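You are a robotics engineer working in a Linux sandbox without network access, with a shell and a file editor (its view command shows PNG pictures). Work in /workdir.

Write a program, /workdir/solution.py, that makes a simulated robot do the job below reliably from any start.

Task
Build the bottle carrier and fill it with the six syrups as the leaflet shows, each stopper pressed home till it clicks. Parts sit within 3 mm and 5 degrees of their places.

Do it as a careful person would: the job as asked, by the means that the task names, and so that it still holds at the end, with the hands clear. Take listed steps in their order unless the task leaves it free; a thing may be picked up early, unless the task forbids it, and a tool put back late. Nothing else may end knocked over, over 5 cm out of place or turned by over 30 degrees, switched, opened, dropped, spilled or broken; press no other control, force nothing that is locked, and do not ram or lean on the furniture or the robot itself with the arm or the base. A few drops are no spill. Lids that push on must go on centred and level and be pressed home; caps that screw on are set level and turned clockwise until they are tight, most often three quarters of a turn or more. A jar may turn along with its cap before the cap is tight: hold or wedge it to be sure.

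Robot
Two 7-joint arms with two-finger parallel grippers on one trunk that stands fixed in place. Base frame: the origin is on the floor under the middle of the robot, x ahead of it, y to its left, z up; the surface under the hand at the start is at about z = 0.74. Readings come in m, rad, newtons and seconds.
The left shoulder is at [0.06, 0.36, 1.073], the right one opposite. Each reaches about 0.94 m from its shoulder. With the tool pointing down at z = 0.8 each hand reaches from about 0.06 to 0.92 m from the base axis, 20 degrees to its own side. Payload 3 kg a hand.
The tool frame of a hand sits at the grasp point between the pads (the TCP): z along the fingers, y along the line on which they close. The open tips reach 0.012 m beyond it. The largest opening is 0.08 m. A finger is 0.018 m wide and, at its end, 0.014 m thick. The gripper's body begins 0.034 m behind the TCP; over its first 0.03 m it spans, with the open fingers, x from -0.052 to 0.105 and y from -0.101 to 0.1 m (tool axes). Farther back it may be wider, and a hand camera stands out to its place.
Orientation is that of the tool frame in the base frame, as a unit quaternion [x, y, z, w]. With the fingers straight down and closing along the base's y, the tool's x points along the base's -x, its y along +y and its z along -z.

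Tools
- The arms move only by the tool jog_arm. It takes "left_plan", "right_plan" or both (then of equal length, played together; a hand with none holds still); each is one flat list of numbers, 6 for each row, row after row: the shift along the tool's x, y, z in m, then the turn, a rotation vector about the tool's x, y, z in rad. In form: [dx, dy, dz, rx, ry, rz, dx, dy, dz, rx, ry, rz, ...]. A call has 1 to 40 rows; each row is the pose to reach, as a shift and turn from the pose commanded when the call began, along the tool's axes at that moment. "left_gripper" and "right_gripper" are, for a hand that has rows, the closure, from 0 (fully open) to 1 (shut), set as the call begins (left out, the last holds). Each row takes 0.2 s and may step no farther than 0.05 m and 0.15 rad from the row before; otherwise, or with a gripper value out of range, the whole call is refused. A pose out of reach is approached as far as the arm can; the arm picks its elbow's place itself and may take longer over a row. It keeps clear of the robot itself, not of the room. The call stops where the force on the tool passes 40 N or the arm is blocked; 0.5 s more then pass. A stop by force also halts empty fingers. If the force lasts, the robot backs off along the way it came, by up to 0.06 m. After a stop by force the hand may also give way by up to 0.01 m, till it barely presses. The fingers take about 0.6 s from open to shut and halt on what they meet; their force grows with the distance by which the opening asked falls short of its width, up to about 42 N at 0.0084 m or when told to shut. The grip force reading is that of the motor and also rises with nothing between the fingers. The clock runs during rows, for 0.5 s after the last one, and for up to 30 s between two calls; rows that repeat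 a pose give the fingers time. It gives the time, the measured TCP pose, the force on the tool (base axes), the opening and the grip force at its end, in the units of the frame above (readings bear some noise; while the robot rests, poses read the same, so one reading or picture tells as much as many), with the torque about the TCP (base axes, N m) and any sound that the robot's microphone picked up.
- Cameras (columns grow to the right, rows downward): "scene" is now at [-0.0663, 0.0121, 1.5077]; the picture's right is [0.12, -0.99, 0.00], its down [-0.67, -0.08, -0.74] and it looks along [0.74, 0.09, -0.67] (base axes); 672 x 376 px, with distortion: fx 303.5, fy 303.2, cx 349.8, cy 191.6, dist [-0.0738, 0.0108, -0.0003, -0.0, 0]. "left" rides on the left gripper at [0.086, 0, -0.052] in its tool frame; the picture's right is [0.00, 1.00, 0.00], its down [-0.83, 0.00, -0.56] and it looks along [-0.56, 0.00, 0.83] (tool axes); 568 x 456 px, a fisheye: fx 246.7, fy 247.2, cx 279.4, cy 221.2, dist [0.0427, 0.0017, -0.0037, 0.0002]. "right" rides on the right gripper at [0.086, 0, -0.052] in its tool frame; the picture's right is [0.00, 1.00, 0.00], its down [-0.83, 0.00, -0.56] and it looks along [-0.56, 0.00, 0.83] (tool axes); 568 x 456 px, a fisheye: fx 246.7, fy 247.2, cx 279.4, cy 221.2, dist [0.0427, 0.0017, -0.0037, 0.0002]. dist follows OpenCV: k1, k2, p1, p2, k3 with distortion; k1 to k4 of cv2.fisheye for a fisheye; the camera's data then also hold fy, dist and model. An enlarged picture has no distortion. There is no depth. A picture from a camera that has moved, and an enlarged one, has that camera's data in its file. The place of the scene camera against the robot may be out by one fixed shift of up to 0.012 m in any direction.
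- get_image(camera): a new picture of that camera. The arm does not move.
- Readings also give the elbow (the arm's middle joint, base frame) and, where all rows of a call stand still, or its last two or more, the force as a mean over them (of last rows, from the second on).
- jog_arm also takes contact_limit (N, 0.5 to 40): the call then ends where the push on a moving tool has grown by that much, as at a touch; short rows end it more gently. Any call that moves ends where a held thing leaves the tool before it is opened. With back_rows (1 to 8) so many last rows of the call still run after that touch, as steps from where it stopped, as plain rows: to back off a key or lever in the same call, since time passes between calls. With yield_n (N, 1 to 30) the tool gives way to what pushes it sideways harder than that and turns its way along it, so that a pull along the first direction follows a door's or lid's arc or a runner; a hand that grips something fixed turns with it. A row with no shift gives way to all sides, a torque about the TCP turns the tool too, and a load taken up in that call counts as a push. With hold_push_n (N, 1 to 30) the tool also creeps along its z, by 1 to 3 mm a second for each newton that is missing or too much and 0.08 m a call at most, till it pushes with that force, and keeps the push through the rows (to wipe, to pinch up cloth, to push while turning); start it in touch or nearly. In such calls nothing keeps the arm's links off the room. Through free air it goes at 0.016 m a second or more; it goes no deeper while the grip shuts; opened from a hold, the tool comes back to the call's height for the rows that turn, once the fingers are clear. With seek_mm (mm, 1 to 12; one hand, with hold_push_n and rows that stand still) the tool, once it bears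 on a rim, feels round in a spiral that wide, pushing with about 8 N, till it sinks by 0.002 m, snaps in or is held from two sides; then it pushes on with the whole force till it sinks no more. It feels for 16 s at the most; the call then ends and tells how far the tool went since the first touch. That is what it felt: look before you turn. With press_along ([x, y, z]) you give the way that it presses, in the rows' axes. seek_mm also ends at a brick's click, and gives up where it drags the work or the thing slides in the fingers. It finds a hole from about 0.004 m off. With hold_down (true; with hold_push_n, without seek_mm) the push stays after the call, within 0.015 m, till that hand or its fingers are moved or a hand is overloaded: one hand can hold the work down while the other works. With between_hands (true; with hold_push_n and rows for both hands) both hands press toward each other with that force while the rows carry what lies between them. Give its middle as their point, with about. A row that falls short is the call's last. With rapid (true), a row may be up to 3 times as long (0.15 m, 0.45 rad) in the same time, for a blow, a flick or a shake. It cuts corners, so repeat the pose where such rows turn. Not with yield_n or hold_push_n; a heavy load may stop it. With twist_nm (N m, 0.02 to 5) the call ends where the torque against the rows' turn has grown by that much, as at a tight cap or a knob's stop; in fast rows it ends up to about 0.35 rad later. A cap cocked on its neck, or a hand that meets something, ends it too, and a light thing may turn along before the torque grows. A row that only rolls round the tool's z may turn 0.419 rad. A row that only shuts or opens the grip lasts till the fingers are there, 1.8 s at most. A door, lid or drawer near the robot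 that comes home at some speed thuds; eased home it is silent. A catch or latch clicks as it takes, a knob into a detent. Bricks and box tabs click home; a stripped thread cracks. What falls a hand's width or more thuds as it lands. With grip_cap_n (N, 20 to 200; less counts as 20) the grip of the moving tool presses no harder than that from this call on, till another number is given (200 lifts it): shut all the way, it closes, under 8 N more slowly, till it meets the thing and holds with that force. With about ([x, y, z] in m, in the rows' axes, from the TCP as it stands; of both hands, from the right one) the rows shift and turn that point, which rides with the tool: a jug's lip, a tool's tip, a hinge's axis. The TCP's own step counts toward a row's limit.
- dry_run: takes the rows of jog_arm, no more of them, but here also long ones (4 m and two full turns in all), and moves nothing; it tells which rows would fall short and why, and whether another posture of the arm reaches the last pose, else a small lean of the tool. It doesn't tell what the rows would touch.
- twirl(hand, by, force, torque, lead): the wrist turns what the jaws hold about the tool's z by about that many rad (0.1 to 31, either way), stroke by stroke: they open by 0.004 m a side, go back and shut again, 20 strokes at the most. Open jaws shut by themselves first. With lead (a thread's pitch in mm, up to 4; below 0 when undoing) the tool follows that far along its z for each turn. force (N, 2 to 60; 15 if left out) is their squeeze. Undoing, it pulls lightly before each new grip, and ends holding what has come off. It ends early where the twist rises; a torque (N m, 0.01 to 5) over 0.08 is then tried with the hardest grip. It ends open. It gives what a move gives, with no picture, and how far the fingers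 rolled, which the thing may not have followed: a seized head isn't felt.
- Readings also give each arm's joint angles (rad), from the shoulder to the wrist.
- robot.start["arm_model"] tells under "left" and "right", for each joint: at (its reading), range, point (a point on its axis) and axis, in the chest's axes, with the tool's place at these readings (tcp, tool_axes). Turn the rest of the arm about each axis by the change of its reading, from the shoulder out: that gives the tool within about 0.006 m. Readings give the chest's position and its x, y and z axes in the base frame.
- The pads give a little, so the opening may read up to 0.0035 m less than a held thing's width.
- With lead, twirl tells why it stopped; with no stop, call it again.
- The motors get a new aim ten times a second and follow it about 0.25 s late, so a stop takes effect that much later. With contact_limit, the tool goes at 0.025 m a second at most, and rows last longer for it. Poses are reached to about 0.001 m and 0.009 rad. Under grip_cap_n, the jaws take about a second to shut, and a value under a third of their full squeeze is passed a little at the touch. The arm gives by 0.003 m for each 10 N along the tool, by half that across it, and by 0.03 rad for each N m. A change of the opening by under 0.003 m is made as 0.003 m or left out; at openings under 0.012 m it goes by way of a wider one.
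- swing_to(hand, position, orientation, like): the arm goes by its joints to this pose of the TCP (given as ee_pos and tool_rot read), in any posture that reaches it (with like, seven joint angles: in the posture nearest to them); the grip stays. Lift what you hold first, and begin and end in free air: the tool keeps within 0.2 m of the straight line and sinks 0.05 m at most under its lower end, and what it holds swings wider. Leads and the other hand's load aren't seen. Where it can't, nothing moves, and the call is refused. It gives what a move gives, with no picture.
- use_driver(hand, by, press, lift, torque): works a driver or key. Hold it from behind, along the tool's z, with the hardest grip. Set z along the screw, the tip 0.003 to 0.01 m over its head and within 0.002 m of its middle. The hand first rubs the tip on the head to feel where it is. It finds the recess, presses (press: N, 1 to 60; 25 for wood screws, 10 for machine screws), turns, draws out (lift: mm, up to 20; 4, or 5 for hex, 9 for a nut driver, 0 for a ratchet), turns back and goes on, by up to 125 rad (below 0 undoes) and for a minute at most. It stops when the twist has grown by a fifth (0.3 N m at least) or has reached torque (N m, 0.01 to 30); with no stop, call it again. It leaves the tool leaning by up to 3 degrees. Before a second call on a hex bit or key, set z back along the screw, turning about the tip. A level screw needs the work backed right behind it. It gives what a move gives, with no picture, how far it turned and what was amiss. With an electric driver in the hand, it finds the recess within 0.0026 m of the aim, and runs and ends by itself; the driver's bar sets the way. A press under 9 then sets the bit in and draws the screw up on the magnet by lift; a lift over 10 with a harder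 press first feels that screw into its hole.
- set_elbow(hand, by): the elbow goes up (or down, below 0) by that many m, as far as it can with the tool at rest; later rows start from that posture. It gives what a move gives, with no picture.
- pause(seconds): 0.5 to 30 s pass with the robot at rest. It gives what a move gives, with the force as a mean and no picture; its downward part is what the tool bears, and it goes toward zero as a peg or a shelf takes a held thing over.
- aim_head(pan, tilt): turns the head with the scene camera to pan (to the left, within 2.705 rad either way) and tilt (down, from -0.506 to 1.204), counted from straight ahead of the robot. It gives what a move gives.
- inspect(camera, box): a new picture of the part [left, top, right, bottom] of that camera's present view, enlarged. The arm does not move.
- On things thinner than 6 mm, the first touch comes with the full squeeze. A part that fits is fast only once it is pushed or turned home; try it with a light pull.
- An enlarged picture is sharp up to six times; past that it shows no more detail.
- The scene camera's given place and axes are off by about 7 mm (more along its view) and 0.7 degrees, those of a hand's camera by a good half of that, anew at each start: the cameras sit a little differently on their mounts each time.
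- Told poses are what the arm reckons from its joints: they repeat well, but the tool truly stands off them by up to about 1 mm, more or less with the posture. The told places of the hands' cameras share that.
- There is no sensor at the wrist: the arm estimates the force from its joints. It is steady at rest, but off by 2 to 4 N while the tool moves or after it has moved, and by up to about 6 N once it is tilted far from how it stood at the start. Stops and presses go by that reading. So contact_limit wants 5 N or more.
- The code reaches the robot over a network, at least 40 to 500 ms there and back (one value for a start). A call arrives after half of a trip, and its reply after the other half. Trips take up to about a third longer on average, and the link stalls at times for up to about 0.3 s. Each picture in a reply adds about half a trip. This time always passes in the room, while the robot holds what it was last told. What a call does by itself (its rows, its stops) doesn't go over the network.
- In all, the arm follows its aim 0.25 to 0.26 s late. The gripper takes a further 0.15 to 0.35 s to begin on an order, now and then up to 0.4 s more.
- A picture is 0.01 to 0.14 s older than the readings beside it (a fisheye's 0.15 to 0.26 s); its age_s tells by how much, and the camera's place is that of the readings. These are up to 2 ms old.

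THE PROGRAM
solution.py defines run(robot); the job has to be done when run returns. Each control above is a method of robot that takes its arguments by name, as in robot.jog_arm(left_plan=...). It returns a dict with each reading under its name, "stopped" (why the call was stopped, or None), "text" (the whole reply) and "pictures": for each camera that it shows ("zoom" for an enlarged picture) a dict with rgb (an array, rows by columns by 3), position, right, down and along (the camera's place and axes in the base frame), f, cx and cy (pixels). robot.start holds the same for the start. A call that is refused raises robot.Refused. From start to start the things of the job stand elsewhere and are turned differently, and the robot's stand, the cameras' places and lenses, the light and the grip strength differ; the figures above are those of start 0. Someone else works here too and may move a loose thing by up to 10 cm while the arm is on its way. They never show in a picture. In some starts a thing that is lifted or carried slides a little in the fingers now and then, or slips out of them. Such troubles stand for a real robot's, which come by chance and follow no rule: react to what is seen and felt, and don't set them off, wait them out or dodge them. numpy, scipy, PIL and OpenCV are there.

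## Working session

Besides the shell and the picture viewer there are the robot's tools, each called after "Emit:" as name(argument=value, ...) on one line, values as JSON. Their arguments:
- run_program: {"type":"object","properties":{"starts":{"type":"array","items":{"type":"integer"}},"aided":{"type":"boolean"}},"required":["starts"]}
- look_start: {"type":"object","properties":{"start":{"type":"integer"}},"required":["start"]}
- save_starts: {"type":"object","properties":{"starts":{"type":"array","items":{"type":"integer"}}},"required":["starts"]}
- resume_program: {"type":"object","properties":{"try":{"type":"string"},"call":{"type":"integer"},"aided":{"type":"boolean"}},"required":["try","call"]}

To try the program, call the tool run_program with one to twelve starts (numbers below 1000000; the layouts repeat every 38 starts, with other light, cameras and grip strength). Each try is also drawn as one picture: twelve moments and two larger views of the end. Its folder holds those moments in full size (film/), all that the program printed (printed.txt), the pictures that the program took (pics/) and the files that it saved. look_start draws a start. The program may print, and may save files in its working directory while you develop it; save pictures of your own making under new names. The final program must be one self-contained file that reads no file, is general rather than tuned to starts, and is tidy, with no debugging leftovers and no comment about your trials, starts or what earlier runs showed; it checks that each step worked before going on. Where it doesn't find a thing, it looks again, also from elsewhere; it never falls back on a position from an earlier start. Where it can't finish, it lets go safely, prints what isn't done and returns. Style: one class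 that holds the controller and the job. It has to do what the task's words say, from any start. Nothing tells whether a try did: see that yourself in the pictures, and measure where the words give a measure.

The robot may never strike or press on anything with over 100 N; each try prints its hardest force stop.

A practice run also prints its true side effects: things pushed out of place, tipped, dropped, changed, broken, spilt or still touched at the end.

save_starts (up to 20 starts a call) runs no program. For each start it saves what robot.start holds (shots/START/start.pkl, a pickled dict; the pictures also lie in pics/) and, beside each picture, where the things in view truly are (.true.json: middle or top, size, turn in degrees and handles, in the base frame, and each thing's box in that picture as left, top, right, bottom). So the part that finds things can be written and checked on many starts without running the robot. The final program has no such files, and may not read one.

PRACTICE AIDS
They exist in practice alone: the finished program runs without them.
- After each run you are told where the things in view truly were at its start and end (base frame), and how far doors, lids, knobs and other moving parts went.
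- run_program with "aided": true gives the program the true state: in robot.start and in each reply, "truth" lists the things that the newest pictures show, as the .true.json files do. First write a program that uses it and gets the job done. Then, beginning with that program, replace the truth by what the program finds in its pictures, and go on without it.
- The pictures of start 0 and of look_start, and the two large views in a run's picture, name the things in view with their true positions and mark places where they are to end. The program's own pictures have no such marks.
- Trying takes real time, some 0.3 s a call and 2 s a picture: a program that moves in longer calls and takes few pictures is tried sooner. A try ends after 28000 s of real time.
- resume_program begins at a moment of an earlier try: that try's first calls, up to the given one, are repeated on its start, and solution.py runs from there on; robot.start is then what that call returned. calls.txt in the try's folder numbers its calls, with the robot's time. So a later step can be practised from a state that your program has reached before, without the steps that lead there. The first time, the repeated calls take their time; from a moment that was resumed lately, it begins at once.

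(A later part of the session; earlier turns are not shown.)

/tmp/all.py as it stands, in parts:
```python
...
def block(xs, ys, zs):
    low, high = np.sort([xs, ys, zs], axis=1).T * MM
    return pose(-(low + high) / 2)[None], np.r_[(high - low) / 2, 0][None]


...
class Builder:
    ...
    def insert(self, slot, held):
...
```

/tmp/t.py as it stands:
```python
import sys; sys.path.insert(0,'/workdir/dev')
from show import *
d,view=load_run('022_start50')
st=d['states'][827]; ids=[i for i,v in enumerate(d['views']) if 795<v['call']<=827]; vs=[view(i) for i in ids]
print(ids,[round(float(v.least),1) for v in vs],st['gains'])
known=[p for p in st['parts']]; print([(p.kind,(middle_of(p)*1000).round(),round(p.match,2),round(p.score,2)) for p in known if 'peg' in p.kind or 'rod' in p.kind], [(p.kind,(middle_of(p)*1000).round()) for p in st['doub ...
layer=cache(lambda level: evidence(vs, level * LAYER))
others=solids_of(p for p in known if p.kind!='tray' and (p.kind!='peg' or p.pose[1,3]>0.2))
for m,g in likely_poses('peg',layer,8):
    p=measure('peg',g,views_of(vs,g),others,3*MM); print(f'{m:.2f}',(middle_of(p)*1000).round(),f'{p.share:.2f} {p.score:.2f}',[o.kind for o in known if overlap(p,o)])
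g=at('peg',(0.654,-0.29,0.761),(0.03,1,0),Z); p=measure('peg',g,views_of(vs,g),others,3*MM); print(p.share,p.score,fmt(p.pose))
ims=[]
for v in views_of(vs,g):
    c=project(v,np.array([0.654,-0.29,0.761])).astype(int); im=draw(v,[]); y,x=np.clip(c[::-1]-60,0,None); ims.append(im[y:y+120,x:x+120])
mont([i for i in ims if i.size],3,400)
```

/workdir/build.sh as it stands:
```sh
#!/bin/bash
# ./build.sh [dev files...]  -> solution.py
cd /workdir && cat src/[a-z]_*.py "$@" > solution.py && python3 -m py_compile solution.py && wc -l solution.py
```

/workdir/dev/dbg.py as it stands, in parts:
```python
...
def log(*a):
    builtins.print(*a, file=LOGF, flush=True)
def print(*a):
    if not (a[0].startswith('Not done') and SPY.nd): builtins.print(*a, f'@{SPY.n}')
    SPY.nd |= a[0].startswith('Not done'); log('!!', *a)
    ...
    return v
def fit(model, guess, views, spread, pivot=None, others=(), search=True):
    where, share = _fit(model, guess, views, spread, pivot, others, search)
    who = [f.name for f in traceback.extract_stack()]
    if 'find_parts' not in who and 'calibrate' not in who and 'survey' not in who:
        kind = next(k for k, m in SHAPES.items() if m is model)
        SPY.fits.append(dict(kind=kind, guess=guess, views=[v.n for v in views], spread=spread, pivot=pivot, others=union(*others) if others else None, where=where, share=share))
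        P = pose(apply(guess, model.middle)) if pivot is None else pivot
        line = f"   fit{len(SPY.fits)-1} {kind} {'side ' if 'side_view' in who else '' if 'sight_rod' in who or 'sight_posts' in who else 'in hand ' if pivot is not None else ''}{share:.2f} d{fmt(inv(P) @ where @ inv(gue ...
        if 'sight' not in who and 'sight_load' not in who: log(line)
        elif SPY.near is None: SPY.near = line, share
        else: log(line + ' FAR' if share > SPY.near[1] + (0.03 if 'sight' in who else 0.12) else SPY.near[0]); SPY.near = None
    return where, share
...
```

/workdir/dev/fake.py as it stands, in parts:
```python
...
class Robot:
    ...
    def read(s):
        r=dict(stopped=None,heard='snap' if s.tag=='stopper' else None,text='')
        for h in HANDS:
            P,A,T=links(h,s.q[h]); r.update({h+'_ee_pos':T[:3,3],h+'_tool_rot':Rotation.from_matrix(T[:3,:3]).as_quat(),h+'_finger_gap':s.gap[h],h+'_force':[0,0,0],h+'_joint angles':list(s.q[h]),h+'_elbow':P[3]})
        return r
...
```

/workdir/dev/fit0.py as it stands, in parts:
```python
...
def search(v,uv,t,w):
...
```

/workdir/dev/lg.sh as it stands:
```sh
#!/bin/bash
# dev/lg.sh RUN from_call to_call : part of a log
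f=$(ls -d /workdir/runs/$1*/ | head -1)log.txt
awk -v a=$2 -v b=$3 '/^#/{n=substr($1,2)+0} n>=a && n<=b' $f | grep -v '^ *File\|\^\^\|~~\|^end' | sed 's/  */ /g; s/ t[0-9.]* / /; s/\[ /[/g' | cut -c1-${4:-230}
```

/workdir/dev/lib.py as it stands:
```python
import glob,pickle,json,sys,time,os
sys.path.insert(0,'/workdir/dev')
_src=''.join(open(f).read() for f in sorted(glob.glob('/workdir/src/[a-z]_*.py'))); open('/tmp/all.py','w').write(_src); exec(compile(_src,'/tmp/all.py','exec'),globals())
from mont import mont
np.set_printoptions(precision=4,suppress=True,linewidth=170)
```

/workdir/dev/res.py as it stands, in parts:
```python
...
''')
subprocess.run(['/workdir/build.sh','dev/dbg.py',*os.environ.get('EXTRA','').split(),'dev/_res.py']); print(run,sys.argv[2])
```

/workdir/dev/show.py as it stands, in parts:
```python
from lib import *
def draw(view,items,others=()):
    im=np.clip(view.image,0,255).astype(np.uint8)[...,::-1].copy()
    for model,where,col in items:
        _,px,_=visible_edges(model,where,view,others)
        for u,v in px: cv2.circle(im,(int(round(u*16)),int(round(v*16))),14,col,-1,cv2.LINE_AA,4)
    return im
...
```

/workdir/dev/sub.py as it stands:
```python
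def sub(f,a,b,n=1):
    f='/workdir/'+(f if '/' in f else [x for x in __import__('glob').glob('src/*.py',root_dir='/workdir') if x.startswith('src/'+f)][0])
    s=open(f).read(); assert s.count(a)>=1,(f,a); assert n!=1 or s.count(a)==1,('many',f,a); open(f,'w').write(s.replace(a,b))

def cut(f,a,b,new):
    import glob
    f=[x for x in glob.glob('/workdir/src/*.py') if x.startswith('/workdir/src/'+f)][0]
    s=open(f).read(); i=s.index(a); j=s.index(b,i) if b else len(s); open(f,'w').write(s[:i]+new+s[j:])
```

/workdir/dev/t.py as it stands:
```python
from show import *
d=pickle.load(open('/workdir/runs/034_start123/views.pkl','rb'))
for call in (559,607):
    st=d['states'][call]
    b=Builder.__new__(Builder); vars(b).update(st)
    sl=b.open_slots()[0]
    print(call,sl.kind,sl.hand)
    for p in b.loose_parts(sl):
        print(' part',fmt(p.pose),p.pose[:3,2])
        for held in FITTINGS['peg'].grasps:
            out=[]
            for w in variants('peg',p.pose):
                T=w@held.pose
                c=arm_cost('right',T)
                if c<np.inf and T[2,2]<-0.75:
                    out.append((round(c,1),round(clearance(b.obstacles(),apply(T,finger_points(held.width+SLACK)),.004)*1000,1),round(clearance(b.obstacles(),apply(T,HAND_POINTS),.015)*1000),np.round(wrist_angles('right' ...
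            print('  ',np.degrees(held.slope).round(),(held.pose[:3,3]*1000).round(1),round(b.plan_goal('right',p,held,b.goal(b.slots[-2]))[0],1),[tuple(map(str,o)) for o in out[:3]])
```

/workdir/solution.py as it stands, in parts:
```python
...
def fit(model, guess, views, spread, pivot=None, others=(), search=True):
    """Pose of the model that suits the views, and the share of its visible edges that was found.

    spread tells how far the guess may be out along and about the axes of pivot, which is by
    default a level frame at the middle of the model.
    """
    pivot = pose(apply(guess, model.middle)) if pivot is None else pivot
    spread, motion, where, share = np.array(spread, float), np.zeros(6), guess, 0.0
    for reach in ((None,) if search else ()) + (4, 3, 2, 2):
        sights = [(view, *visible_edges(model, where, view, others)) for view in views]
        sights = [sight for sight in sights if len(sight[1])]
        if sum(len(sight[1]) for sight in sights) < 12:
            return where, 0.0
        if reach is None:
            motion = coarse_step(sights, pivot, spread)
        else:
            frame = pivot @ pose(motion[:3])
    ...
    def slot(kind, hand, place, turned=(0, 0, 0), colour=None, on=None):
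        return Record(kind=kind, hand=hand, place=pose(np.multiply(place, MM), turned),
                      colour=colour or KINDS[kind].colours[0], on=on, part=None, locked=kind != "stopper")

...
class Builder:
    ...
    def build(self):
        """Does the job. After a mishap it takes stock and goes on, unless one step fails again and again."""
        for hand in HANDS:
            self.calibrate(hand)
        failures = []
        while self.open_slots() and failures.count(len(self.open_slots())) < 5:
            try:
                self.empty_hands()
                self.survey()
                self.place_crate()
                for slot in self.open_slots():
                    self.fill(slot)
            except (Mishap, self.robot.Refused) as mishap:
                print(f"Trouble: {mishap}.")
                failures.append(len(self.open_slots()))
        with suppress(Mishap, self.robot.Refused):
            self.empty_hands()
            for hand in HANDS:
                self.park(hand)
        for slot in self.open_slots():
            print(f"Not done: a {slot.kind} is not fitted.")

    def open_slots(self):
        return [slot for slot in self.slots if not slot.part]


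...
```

```bash
cd /workdir && python3 - <<'E'
import sys; sys.path.insert(0,'/workdir/dev')
from sub import sub,cut
sub('e','block((5, 17), (-14, 14), (21, 47))','block((6.3, 17), (-14, 14), (21, 47))')
import glob,re
for f in sorted(glob.glob('runs/0*/log.txt')):
    if re.search(r'02[3-9]_start(0|49)|025_|03[0-2]_',f): continue
    last=''; z0=None
    for l in open(f):
        if l.startswith('== pick') or l.startswith('== hand_over'): last=l.strip()[:42]; n=0
        if 'left the tool' in l: print(f.split('/')[1],last,'|',re.sub(r' F\[.*?\]','',l.strip())[:95])
E
python3 dev/t.py 2>&1 | tr -d "'" | cut -c1-150 | tail -7; cat dev/slip.py
```

```text
015_start6 == pick @88 right short divider cost 0.37  | #103 t184.4 r n11 [0.6892 -0.1203 0.8965] g0.0/25.4  stopped in row 3 (right hand): the held th
015_start6 == pick @88 right short divider cost 0.37  | !! Trouble: the right hand was stopped: stopped in row 3 (right hand): the held thing left the 
022_start46 == pick @472 right post cost 3.04 slope 0  | #482 t849.0 r n5 [0.7654 -0.2545 0.7891] g39.4/0.0  stopped in row 5 (right hand): the held thi
022_start46 == pick @513 right post cost 3.04 slope 0  | #522 t931.9 r n5 [0.7661 -0.2555 0.7882] g24.9/0.0  stopped in row 5 (right hand): the held thi
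022_start50 == pick @120 right short divider cost 0.76 | #135 t293.0 r n11 [0.686 -0.0773 0.8982] g0.0/23.5  stopped in row 3 (right hand): the held thi
022_start50 == pick @120 right short divider cost 0.76 | !! Trouble: the right hand was stopped: stopped in row 3 (right hand): the held thing left the 
024_start16 == pick @844 left stopper cost 0.91 slope  | #864 t1538.6 l n6 [0.6093 -0.2254 0.8228] g0.0/28.6  heard: thud stopped in row 5 (left hand): 
024_start16 == pick @844 left stopper cost 0.91 slope  | !! Trouble: the left hand was stopped: stopped in row 5 (left hand): the held thing left the to
033_start21 == pick @285 left bottle cost 0.53 slope 8 | #293 t481.5 l n19 [0.8483 0.4025 0.9829] g0.0/25.5  stopped in row 3 (left hand): the held thin
033_start21 == pick @285 left bottle cost 0.53 slope 8 | !! Trouble: the left hand was stopped: stopped in row 3 (left hand): the held thing left the to
034_start23 == pick @248 left bottle cost 0.00 slope 9 | #256 t513.6 l n19 [0.6213 0.505 1.0306] g0.0/23.5  stopped in row 5 (left hand): the held thing
034_start23 == pick @248 left bottle cost 0.00 slope 9 | !! Trouble: the left hand was stopped: stopped in row 5 (left hand): the held thing left the to
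034_start23 == pick @474 right post cost 1.23 slope 20 | #485 t966.0 r n5 [0.7478 -0.3262 0.7958] g39.7/0.0  stopped in row 5 (right hand): the held thi
034_start23 == pick @517 right post cost 1.23 slope 20 | #527 t1058.8 r n22 [0.7467 -0.3284 0.9134] g0.0/22.6  stopped in row 5 (right hand): the held t
034_start23 == pick @517 right post cost 1.23 slope 20 | !! Trouble: the right hand was stopped: stopped in row 5 (right hand): the held thing left the 
034_start24 == hand_over @511 right | #512 t864.3 r n18 [0.7856 -0.4012 0.844] g3.7/0.1  stopped in row 5 (right hand): the held thin
034_start24 == hand_over @511 right | !! Trouble: the right hand was stopped: stopped in row 5 (right hand): the held thing left the 
 part [ 665.23 -266.38  759.71] [ 1184.1  1223.8 -1185.5] [ 0.0329 -0.9995  0.0011]
   27.0 [-0.8  0.  41. ] 0.7 [(0.0, -0.2, 10, [0.53, -0.68]), (0.4, -2.8, 6, [0.25, -0.71]), (0.8, -6.7, -11, [0.31, -1.29])]
   23.0 [-0.6  0.  41. ] inf [(0.0, -0.2, 15, [0.51, -0.58]), (0.4, -2.8, 12, [0.23, -0.53]), (0.8, -6.7, -9, [0.23, -1.04])]
   27.0 [-6.8  0.  41. ] 0.7 [(0.0, -0.1, 15, [0.54, -0.67]), (0.4, -2.5, 12, [0.25, -0.71]), (0.8, -3.9, -6, [0.3, -1.28])]
   23.0 [-6.6  0.  41. ] inf [(0.0, -0.1, 15, [0.51, -0.57]), (0.4, -2.2, 15, [0.23, -0.53]), (0.8, -4.2, -4, [0.23, -1.02])]
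   27.0 [-10.6   0.   41. ] 0.7 [(0.0, -0.0, 15, [0.54, -0.67]), (0.4, -1.5, 15, [0.26, -0.71]), (0.8, -3.2, -3, [0.3, -1.28])]
   23.0 [-10.4   0.   41. ] inf [(0.0, -0.0, 15, [0.52, -0.57]), (0.4, -1.5, 15, [0.23, -0.53]), (0.8, -3.1, -1, [0.23, -1.02])]
# injects a slip at the first lift for chosen slots
_pick = Builder.pick
SLIPPED = set(); RNG = np.random.default_rng(1)
def pick(self, plan):
    _pick(self, plan)
    n = len(self.slots) - len(self.open_slots()); hand = plan.hand
    if plan.part.kind != 'crate' and n in SLIPS and n not in SLIPPED:
        SLIPPED.add(n); up = RNG.uniform(0, 0.025)
        log('== INJECT', plan.part.kind, round(up, 3))
        self.move(hand, shift(z=up) @ self.aims[hand], step=0.01, rests=0)
        try: self.move(hand, shift(z=0.03) @ self.aims[hand], step=0.005, gap=plan.part.width + 0.006)
        except Exception as e: log(e)
        self.move(hand, shift(z=0.03) @ self.aims[hand], gap=0, rests=4)
        self.check_load(hand)
Builder.pick = pick
SLIPS = {17, 18, 19}
```

```bash
cd /workdir && dev/lg.sh 022_start50 120 172 420 | grep -v '^#1[3-5][6-9]\|set_elbow\|^#14\|^#15' | cut -c1-330; echo; dev/lg.sh 015_start6 100 136 420 | grep -v 'set_elbow\|^#1[12]' | cut -c1-330; ls runs/022_start50/pics | sed -n 1,400p | awk -F_ '$1>=125 && $1<=170' | grep png | tr '\n' ' '
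```

```text
#121 l n14 [0.5204 0.4798 1.0998] F[-1.9 -1.2 0.3] g79.4/0.1 
#123 l n2 [0.5205 0.4802 1.0996] F[-1.2 -1.1 1.4] g79.4/0.0 
#124 r n19 [0.6865 -0.0774 0.8563] F[-2.2 -1.8 0.4] g26.0/0.1 {'g': 0.68}
#126 r n2 [0.6866 -0.0763 0.8547] F[-0.6 0.6 1.0] g26.0/0.1 
 fit27 short divider 0.95 d[-0.8 -0.2 2. ][4. 5. 2.]
#128 r n1 [0.6856 -0.0775 0.8367] F[0.3 -1.2 0.2] g16.0/0.0 {'g': 0.8}
#129 r n9 [0.686 -0.0774 0.8063] F[-1.1 -2.1 2.0] g16.0/0.0 {'cl': 8}
#130 r n5 [0.686 -0.0774 0.8063] F[-1.1 -2.1 2.0] g6.1/29.5 {'g': 1.0}
#131 r n5 [0.6858 -0.0777 0.8271] F[-0.8 -1.7 -0.7] g6.1/29.8 
== insert @131 short divider 
== watch @131 left
#132 l n14 [0.5708 0.341 1.0735] F[-2.5 0.0 1.2] g79.4/0.1 {'g': 0.0}
#134 l n2 [0.5694 0.3406 1.0731] F[-1.8 -1.2 0.1] g79.4/0.1 
#135 r n11 [0.686 -0.0773 0.8982] F[1.0 -0.2 1.2] g0.0/23.5 stopped in row 3 (right hand): the held thing left the tool
!! Trouble: the right hand was stopped: stopped in row 3 (right hand): the held thing left the tool; the commanded pose is now the measured one.
== survey @137
#161 r n6 [0.6716 -0.1792 1.1] F[-0.8 -0.1 0.8] g80.0/0.2 {'g': 0.0}
#162 r n2 [0.6707 -0.1807 1.0999] F[0.1 -0.5 2.1] g80.0/0.1 
#164 r n6 [0.6704 -0.4007 1.1] F[-0.9 -1.4 -0.2] g80.0/0.0 {'g': 0.0}
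#165 r n2 [0.6705 -0.4006 1.0999] F[-0.5 -2.0 0.1] g80.0/0.1 
#167 r n26 [0.5489 -0.4651 1.1003] F[-0.3 -3.1 0.2] g80.0/0.0 
#168 r n6 [0.5199 -0.4801 1.1006] F[-0.5 -1.2 -0.7] g80.0/0.1 
#170 r n2 [0.52 -0.48 1.0994] F[-1.3 0.7 2.8] g80.0/0.0 
#171 l n26 [0.5856 0.268 1.0999] F[-2.3 1.1 2.0] g79.4/0.2 {'g': 0.0}
#172 l n6 [0.6005 0.2197 1.1002] F[-2.7 0.4 0.1] g79.4/0.0 {'g': 0.0}

#100 l n14 [0.5643 0.2898 1.0726] F[1.2 0.4 -0.6] g79.8/0.1 {'g': 0.0}
#102 l n2 [0.5643 0.2897 1.0731] F[0.7 -0.7 0.5] g79.8/0.1 
#103 r n11 [0.6892 -0.1203 0.8965] F[-1.7 0.5 -2.2] g0.0/25.4 stopped in row 3 (right hand): the held thing left the tool
!! Trouble: the right hand was stopped: stopped in row 3 (right hand): the held thing left the tool; the commanded pose is now the measured one.
#104 l n1 [0.5643 0.2901 1.0801] F[1.7 -1.1 0.0] g79.8/0.1 
#105 r n5 [0.6887 -0.1208 1.0803] F[-1.1 0.6 -1.1] g0.0/25.8 
== survey @105
#106 r n10 [0.5197 -0.4799 1.0992] F[-0.2 1.5 -0.1] g0.0/25.0 
#108 r n2 [0.5201 -0.48 1.1006] F[-1.7 -0.1 -1.1] g0.0/26.0 
#109 l n22 [0.6695 0.1494 1.1001] F[-0.3 -0.2 0.3] g79.8/0.0 {'g': 0.0}
#130 r n2 [0.6701 -0.1801 1.1003] F[-0.5 1.1 -1.4] g79.8/0.1 
#132 r n6 [0.6698 -0.4005 1.101] F[1.1 1.5 -0.9] g79.8/0.0 {'g': 0.0}
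#133 r n2 [0.6701 -0.4006 1.1003] F[0.2 0.1 -1.3] g79.8/0.2 
 fit13 crate 0.82 d[-0.1 -1.6 1.9][0. 0. -2.]
 fit14 short divider 0.45 d[-4.5 -1.4 -3.7][17. -3. 5.]
 fit15 short divider 0.77 d[0. 0.4 0.9][3. -1. -0.]
 fit16 post 0.94 d[0.6 -0. -3.2][-2. -4. 2.]
 fit17 post 0.82 d[0.5 0.2 -0.3][10. 6. 3.]
 fit18 rod 0.67 d[0.3 -0. 0.4][0. 3. 2.]
 fit19 bottle 0.85 d[0. 0. 0.4][0. 0. 0.]
 fit20 bottle 0.81 d[0.3 -0.2 0.1][-0. -1. -0.]
 fit21 bottle 0.79 d[0.1 0. 0.1][1. 0. 0.]
 fit22 bottle 0.80 d[0. -0.4 -0. ][-1. 1. 0.]
 fit23 bottle 0.75 d[-0.1 -0.3 0.2][-1. 2. 0.]
 fit24 bottle 0.82 d[-0.1 -0.4 0.4][-1. 2. -0.]
 fit25 stopper 0.70 d[-0.2 -0.7 0.2][4. 2. 0.]
 fit26 stopper 0.70 d[-0.1 -0. -0.5][21. 13. -0.]
 fit27 stopper 0.69 d[0.2 -0.9 -0.8][-13. -0. -0.]
 fit28 stopper 0.58 d[-0.4 -0.1 -0.1][17. 11. 0.]
 fit29 stopper 0.58 d[-0.3 -0.1 -0.5][7. 3. 0.]
 fit30 stopper 0.71 d[-0.3 -0.5 -0.4][-4. 2. 0.]
 fit31 peg 0.73 d[0.8 0.3 2.2][17. -1. -1.]
 fit32 peg 0.69 d[0.1 -0. -1. ][3. -0. -1.]
 crate[687 55 772]0.67 tray[779 353 752]0.56 tray[787 -245 752]0.54 long [688 56 786]0.68 short[871 -130 781]0.64 post[864 -399 758]0.70 post[816 -270 761]0.69 rod[819 -208 765]0.66 bottl[659 361 829]0.74 bottl[753 454 829]0.71 bottl[663 457 829]0.70 bottl[842 450 829]0.69 bottl[749 359 830]0.66 bottl[839 355 828]0.66 stopp[700 
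== place_crate @134
== fill @134 short divider
== pick @134 right short divider cost 0.38 slope 78 [-26. 0. 60.6] [0.67 -0.12 0.81 -0. -0.22 -0.07] stretch 0.540
#135 r n24 [0.673 -0.1747 0.9047] F[-0.6 -0.8 -1.1] g26.4/0.1 {'g': 0.68}
#136 r n6 [0.6747 -0.1186 0.8549] F[-0.6 0.1 -0.1] g26.4/0.0 {'g': 0.68}
132_zoom.png 133_zoom.png 134_zoom.png 137_zoom.png 138_zoom.png 139_zoom.png 145_zoom.png 146_zoom.png 147_zoom.png 155_zoom.png 
```

```bash
cd /workdir && grep -n '^   crate\[\|== pick\|== fill\|!!' runs/022_start50/log.txt | sed -n 8,20p | cut -c1-260; grep '^   crate\[' runs/022_start50/log.txt | head -2 | grep -o 'short\[[^]]*\][0-9.]*' | tr '\n' ' '; grep '^   crate\[' runs/015_start6/log.txt | head -2 | grep -o 'short\[[^]]*\][0-9.]*' | tr '\n' ' '; ls runs/034_start50/pics | head -24 | tr '\n' ' '; cat dev/crop.py
```

```text
195:== pick @200 right short divider cost 0.73 slope 78 [-26.    0.   60.6] [ 0.67 -0.08  0.81 -0.01 -0.21 -0.03] stretch 0.555
231:== fill @229 short divider
232:== pick @229 right short divider cost 1.54 slope 68 [-26.    0.   61.5] [ 0.84 -0.08  0.81 -0.01 -0.38  3.11] stretch 0.684
270:== fill @260 bottle
271:== pick @260 left bottle cost 0.04 slope 90 [  0.   0. 146.] [ 0.67  0.41  0.89 -0.   -0.   -0.79] stretch 0.523
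302:== fill @288 bottle
303:== pick @288 left bottle cost 0.62 slope 72 [  0.    0.  148.2] [ 0.85  0.41  0.89  0.22 -0.23 -2.36] stretch 0.656
330:== fill @312 bottle
331:== pick @312 left bottle cost 0.00 slope 90 [  0.   0. 146.] [ 0.76  0.5   0.89 -0.   -0.   -0.39] stretch 0.625
359:== fill @337 bottle
360:== pick @337 left bottle cost 0.00 slope 90 [  0.   0. 146.] [ 0.76  0.41  0.89 -0.   -0.01 -0.39] stretch 0.612
387:== fill @361 bottle
388:== pick @361 left bottle cost 0.00 slope 90 [  0.   0. 146.] [ 0.67  0.5   0.89 -0.    0.   -0.79] stretch 0.538
short[ 716 -121  780]0.65 short[ 871 -130  780]0.64 short[ 871 -130  781]0.64 short[ 700 -119  781]0.66 000_left.json 000_left.png 000_right.json 000_right.png 000_scene.json 000_scene.png 001_zoom.json 001_zoom.png 002_zoom.json 002_zoom.png 003_zoom.json 003_zoom.png 004_zoom.json 004_zoom.png 020_zoom.json 020_zoom.png 025_zoom.json 025_zoom.png 030_zoom.json 030_zoom.png 042_zoom.json 042_zoom.png 046_zoom.json 046_zoom.png # python3 crop.py RUN:call:x:y:size ... : crops of the last overviews before that call
from show import *
ims=[]
for a in sys.argv[1:]:
    run,call,x,y,sz=a.split(':'); d,view=load_run(run); x,y,sz=float(x),float(y),float(sz)
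    I=[i for i,v in enumerate(d['views']) if v['call']<=int(call) and v['camera'][2,3]>1.16 and v['picture']['f']<450][-12:]
    v=view(min(I[::-1],key=lambda i:norm(d['views'][i]['camera'][:2,3]-(x-.05,y))))
    G=np.stack(np.meshgrid(np.linspace(y+sz,y-sz,600),np.linspace(x+sz,x-sz,600)),-1)[...,::-1]
    ims.append(np.clip(sample(v.image,project(v,np.dstack([G,np.full((600,600),.75)]))),0,255).astype(np.uint8)[...,::-1].copy())
mont(ims,len(ims),600)
```

```bash
cd /workdir && dev/lg.sh 034_start23 474 486 200 | grep -v set_elbow; dev/lg.sh 034_start23 517 527 200| grep -v set_elbow; dev/lg.sh 034_start23 558 572 200| grep -v set_elbow; dev/lg.sh 034_start24 502 513 200| grep -v set_elbow
```

```text
#475 l n16 [0.5216 0.4803 1.0974] F[-0.7 0.0 -0.2] g36.9/0.1 
#476 l n2 [0.5205 0.4812 1.0982] F[-0.6 0.4 -0.2] g36.9/0.1 
#477 l n2 [0.5206 0.4812 1.0982] F[-0.5 0.4 -0.2] g36.9/0.0 
#478 r n10 [0.7455 -0.3256 0.8268] F[-1.8 0.6 0.2] g69.8/0.0 {'g': 0.12}
#480 r n2 [0.7458 -0.326 0.8263] F[-0.2 1.2 0.9] g69.8/0.0 
 fit267 post 0.80 d[1.6 -0.9 -0.3][-5. -1. 2.]
#482 r n1 [0.7476 -0.3268 0.8059] F[-0.3 1.0 0.5] g59.5/0.1 {'g': 0.25}
#483 r n9 [0.7479 -0.3262 0.776] F[-0.3 0.5 0.6] g59.5/0.0 {'cl': 8}
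#484 r n5 [0.7478 -0.3263 0.7761] F[-0.4 0.6 0.6] g49.6/29.3 {'g': 1.0}
#485 r n5 [0.7478 -0.3262 0.7958] F[-0.6 0.6 0.0] g39.7/0.0 stopped in row 5 (right hand): the held thing left the tool
!! Trouble: the post slipped out of the fingers.
#486 r n8 [0.7472 -0.3266 1.0801] F[-0.2 0.1 0.6] g0.0/23.1 
== survey @486
#518 r n24 [0.7259 -0.349 0.9005] F[0.0 0.2 0.6] g69.8/0.1 {'g': 0.12}
#519 r n9 [0.7458 -0.3283 0.8257] F[1.5 1.3 0.4] g69.8/0.1 {'g': 0.12}
#521 r n2 [0.7444 -0.3279 0.8251] F[1.1 0.3 1.0] g69.8/0.0 
 fit270 post 0.81 d[1.7 -0.3 0.2][-6. -2. -0.] FAR
#523 r n1 [0.7465 -0.3289 0.8057] F[0.4 -0.2 0.7] g59.8/0.0 {'g': 0.25}
#524 r n9 [0.7465 -0.3285 0.7754] F[1.2 1.4 1.8] g59.8/0.0 {'cl': 8}
#525 r n5 [0.7466 -0.3286 0.7755] F[1.2 1.4 1.8] g49.6/28.7 {'g': 1.0}
#526 r n5 [0.7466 -0.3291 0.7954] F[0.3 -0.4 -1.3] g49.6/28.9 
== insert @526 post 
#527 r n22 [0.7467 -0.3284 0.9134] F[0.0 -0.8 0.8] g0.0/22.6 stopped in row 5 (right hand): the held thing left the tool
!! Trouble: the right hand was stopped: stopped in row 5 (right hand): the held thing left the tool; the commanded pose is now the measured one.
#559 r n24 [0.7307 -0.3479 0.8732] F[0.3 0.3 0.9] g70.1/0.0 {'g': 0.12}
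#560 r n6 [0.7445 -0.3337 0.8152] F[0.7 1.2 0.1] g70.1/0.0 {'g': 0.12}
#562 r n2 [0.7447 -0.3326 0.8156] F[0.1 0.7 0.5] g70.1/0.0 
 fit271 post 0.87 d[2.5 -0.1 1. ][-6. -5. -1.]
#564 r n1 [0.7475 -0.3322 0.7959] F[0.5 1.0 0.4] g60.1/0.1 {'g': 0.25}
#565 r n9 [0.7476 -0.3322 0.7662] F[0.4 0.6 1.4] g60.1/0.1 {'cl': 8}
#566 r n5 [0.7475 -0.3327 0.7664] F[-0.4 -0.1 0.7] g49.9/28.2 {'g': 1.0}
#567 r n5 [0.7471 -0.333 0.7864] F[0.2 -0.2 -0.2] g49.9/28.5 
== insert @567 post 
#568 r n24 [0.6963 -0.1879 1.0865] F[-0.2 0.7 -0.2] g49.9/29.2 
#570 r n14 [0.64 -0.0284 1.0869] F[-2.2 1.6 -0.4] g49.9/29.4 
#572 r n4 [0.6392 -0.0274 1.025] F[-2.5 2.5 0.4] g49.9/28.8 
 fit273 post in hand 0.80 d[-0.2 0.1 -0.2][-4. 4. -4.]
 fit275 crate 0.87 d[-0.2 -0.4 -0.2][-2. -0. 6.]
#503 r n12 [0.7203 -0.2425 0.9939] F[-0.7 2.1 0.4] g69.8/0.1 {'g': 0.12}
#505 r n11 [0.8004 -0.425 0.9946] F[-0.4 0.4 0.3] g69.8/0.0 {'g': 0.12}
#506 r n6 [0.8002 -0.4252 0.8141] F[1.5 -0.4 -0.8] g69.8/0.1 
 fit289 post 0.92 d[0.6 -1.1 -0.7][-2. -3. 0.]
#508 r n1 [0.8012 -0.4264 0.794] F[-0.3 0.4 -0.8] g59.8/0.0 {'g': 0.25}
#509 r n9 [0.8012 -0.4264 0.7634] F[0.8 0.3 -0.2] g59.8/0.1 {'cl': 8}
#510 r n5 [0.8012 -0.4265 0.7635] F[0.8 0.0 -0.1] g49.4/27.9 {'g': 1.0}
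#511 r n5 [0.8007 -0.4265 0.7836] F[0.2 -0.4 -1.0] g49.4/28.1 
== hand_over @511 right 
#512 r n18 [0.7856 -0.4012 0.844] F[-0.4 -0.3 0.5] g3.7/0.1 stopped in row 5 (right hand): the held thing left the tool
!! Trouble: the right hand was stopped: stopped in row 5 (right hand): the held thing left the tool; the commanded pose is now the measured one.
#513 r n6 [0.7853 -0.4008 1.0803] F[0.6 -0.1 -1.0] g0.0/19.7 
== survey @513
```

```bash
cd /workdir && ./build.sh && python3 - <<'E'
import ast,re,collections
src=open('solution.py').read(); t=ast.parse(src)
uses=collections.Counter([n.id for n in ast.walk(t) if isinstance(n,ast.Name) and isinstance(n.ctx,ast.Load)]+[n.attr for n in ast.walk(t) if isinstance(n,ast.Attribute) and isinstance(n.ctx,ast.Load)])
for n in ast.walk(t):
    if isinstance(n,(ast.FunctionDef,ast.ClassDef)) and not uses[n.name]: print('unused def',n.name)
    if isinstance(n,(ast.Import,ast.ImportFrom)):
        for a in n.names:
            if not uses[a.asname or a.name]: print('unused import',a.name)
    if isinstance(n,ast.FunctionDef):
        loads={m.id for m in ast.walk(n) if isinstance(m,ast.Name) and isinstance(m.ctx,ast.Load)}
        for a in n.args.args:
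            if a.arg not in loads: print('unused arg',n.name,a.arg)
        for m in ast.walk(n):
            if isinstance(m,ast.Name) and isinstance(m.ctx,ast.Store) and m.id not in loads and m.id!='_': print('unused var',n.name,m.id)
for n in t.body:
    if isinstance(n,ast.Assign):
        for m in ast.walk(n):
            if isinstance(m,ast.Name) and isinstance(m.ctx,ast.Store) and not uses[m.id]: print('unused const',m.id)
# defaults never overridden
calls=collections.defaultdict(list)
for n in ast.walk(t):
    if isinstance(n,ast.Call): calls[getattr(n.func,'id',getattr(n.func,'attr',''))].append(n)
for n in ast.walk(t):
    if isinstance(n,ast.FunctionDef):
        args=[a.arg for a in n.args.args if a.arg!='self']
        for a in args[len(args)-len(n.args.defaults):]:
            i=args.index(a)
            if not any(len(c.args)>i or any(isinstance(x,ast.Starred) for x in c.args) or any(k.arg in(a,None) for k in c.keywords) for c in calls[n.name]): print('default never given',n.name,a)
for k in set(k.arg for n in calls['Record'] for k in n.keywords):
    if not uses[k]: print('unused field',k)
E
grep -n 'log(\|fmt(\|open(\|truth\|pickle' solution.py; grep -n '^\s*#' solution.py | grep -v -- '-----'; awk 'length>120' solution.py | wc -l
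```

```text
1660 solution.py
unused def run
unused def __init__
default never given fit search
147:# A set of solids is a pair of arrays: the inverse of each one's pose, and its three half sizes
148:# with a flag that makes a cylinder about z of the box.
221:# Edges are arrays of samples, each with a point, a tangent and the normals of its two faces.
222:# Sizes are given in mm.
563:# Ranges of hue (degrees), saturation and brightness after the white balance.
586:# How many there are of each kind, their colours, the ways in which they rest with the angle
587:# through which each has to be tried, how far they may lean from those, and the merit from which
588:# a find is sure.
757:# A grasp is the tool's pose in the frame of the part. The fingers close along the part's y; they
758:# point along its x at a slope of 0 degrees, and along the way in at 90 degrees.
810:# For each kind: the grasps with which it can be fitted, its symmetry, how far from home it enters
811:# each opening on its way (mm), the push that it may take (N), the grasps with which it can be
812:# handed over, and the cradle that it may lie in. A long part can't be rubbed into its opening, so
813:# it is aimed at one spot after another (mm outward, sideways and up); the socket of a post is
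814:# bevelled on its inner side only.
832:# The grasps with which a part that has fallen awkwardly can at least be moved.
0
```

```bash
cd /workdir && python3 - <<'E'
import sys; sys.path.insert(0,'/workdir/dev')
from sub import sub,cut
sub('c','pivot=None, others=(), search=True):','pivot=None, others=()):')
sub('c','for reach in ((None,) if search else ()) + (4, 3, 2, 2):','for reach in (None, 4, 3, 2, 2):')
sub('dev/dbg.py','others=(), search=True):','others=()):')
sub('dev/dbg.py','pivot, others, search)','pivot, others)')
sub('h','''        for slot in self.open_slots():
            print(f"Not done: a {slot.kind} is not fitted.")
''','''        for slot in self.open_slots():
            print(f"Not done: a {slot.kind} ({slot.colour}) is not fitted.")
''')
E
./build.sh && timeout 300 python3 dev/fake.py 9 2>&1 | tail -2 && cp solution.py dev/final_candidate2.py && md5sum solution.py && sed -n 866,890p solution.py
```

```text
1660 solution.py
9 cr0.0/90 lo0.8/78 sh0.4/78 sh1.3/58 bo0.0/90 bo0.5/80 bo0.0/90 bo0.0/90 bo0.0/90 bo0.5/80 st0.0/90 st0.0/90 st0.0/90 st0.2/90 st0.7/78 st1.7/54 po1.1/20 po3.5/-12 pe3.1/0 pe1.2/27 ro0.4/16 862s/392/e36/15s
     q2:15@post16 fore:52@stopper12 hand:8@peg17 sw-:2@post16 sw+:-88@post16
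f3aca3b55e2c5dbbac643f668544bb43  solution.py
    return np.inf if forearm < 0.005 else 0.5 * (1 - fingers / 0.004) + (1 - body / 0.015) + 1.5 * (1 - forearm / 0.04)


def best_stance(hand, poses, held, obstacles, bound=np.inf):
    """Cost and part's pose of the best way to hold a part at one of poses, if under the bound."""
    best = bound, None
    for cost, i in sorted((arm_cost(hand, where @ held.pose), i) for i, where in enumerate(poses)):
        if cost >= best[0]:
            break
        tool = poses[i] @ held.pose
        bend, roll = wrist_angles(hand, tool)
        if bend > 0.5 * tool[2, 2] and abs(roll) < 2.72:
            cost += room_cost(hand, tool, held.width, obstacles)
            best = (cost, poses[i]) if cost < best[0] else best
    return best if best[1] is not None else (np.inf, None)


def facing_pose(giver, given, taken, place):
    """Pose of an upright part between two facing hands, with the giver's TCP at place."""
    tilt = (taken.slope - given.slope) / 2
    where = axes((0, 0, 0), Z, -SIDE[giver] * Y) @ turn(Y, tilt)
    return pose(place - apply(where, given.pose[:3, 3])) @ where


# --------------------------------------------------------------------------------- the robot
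```

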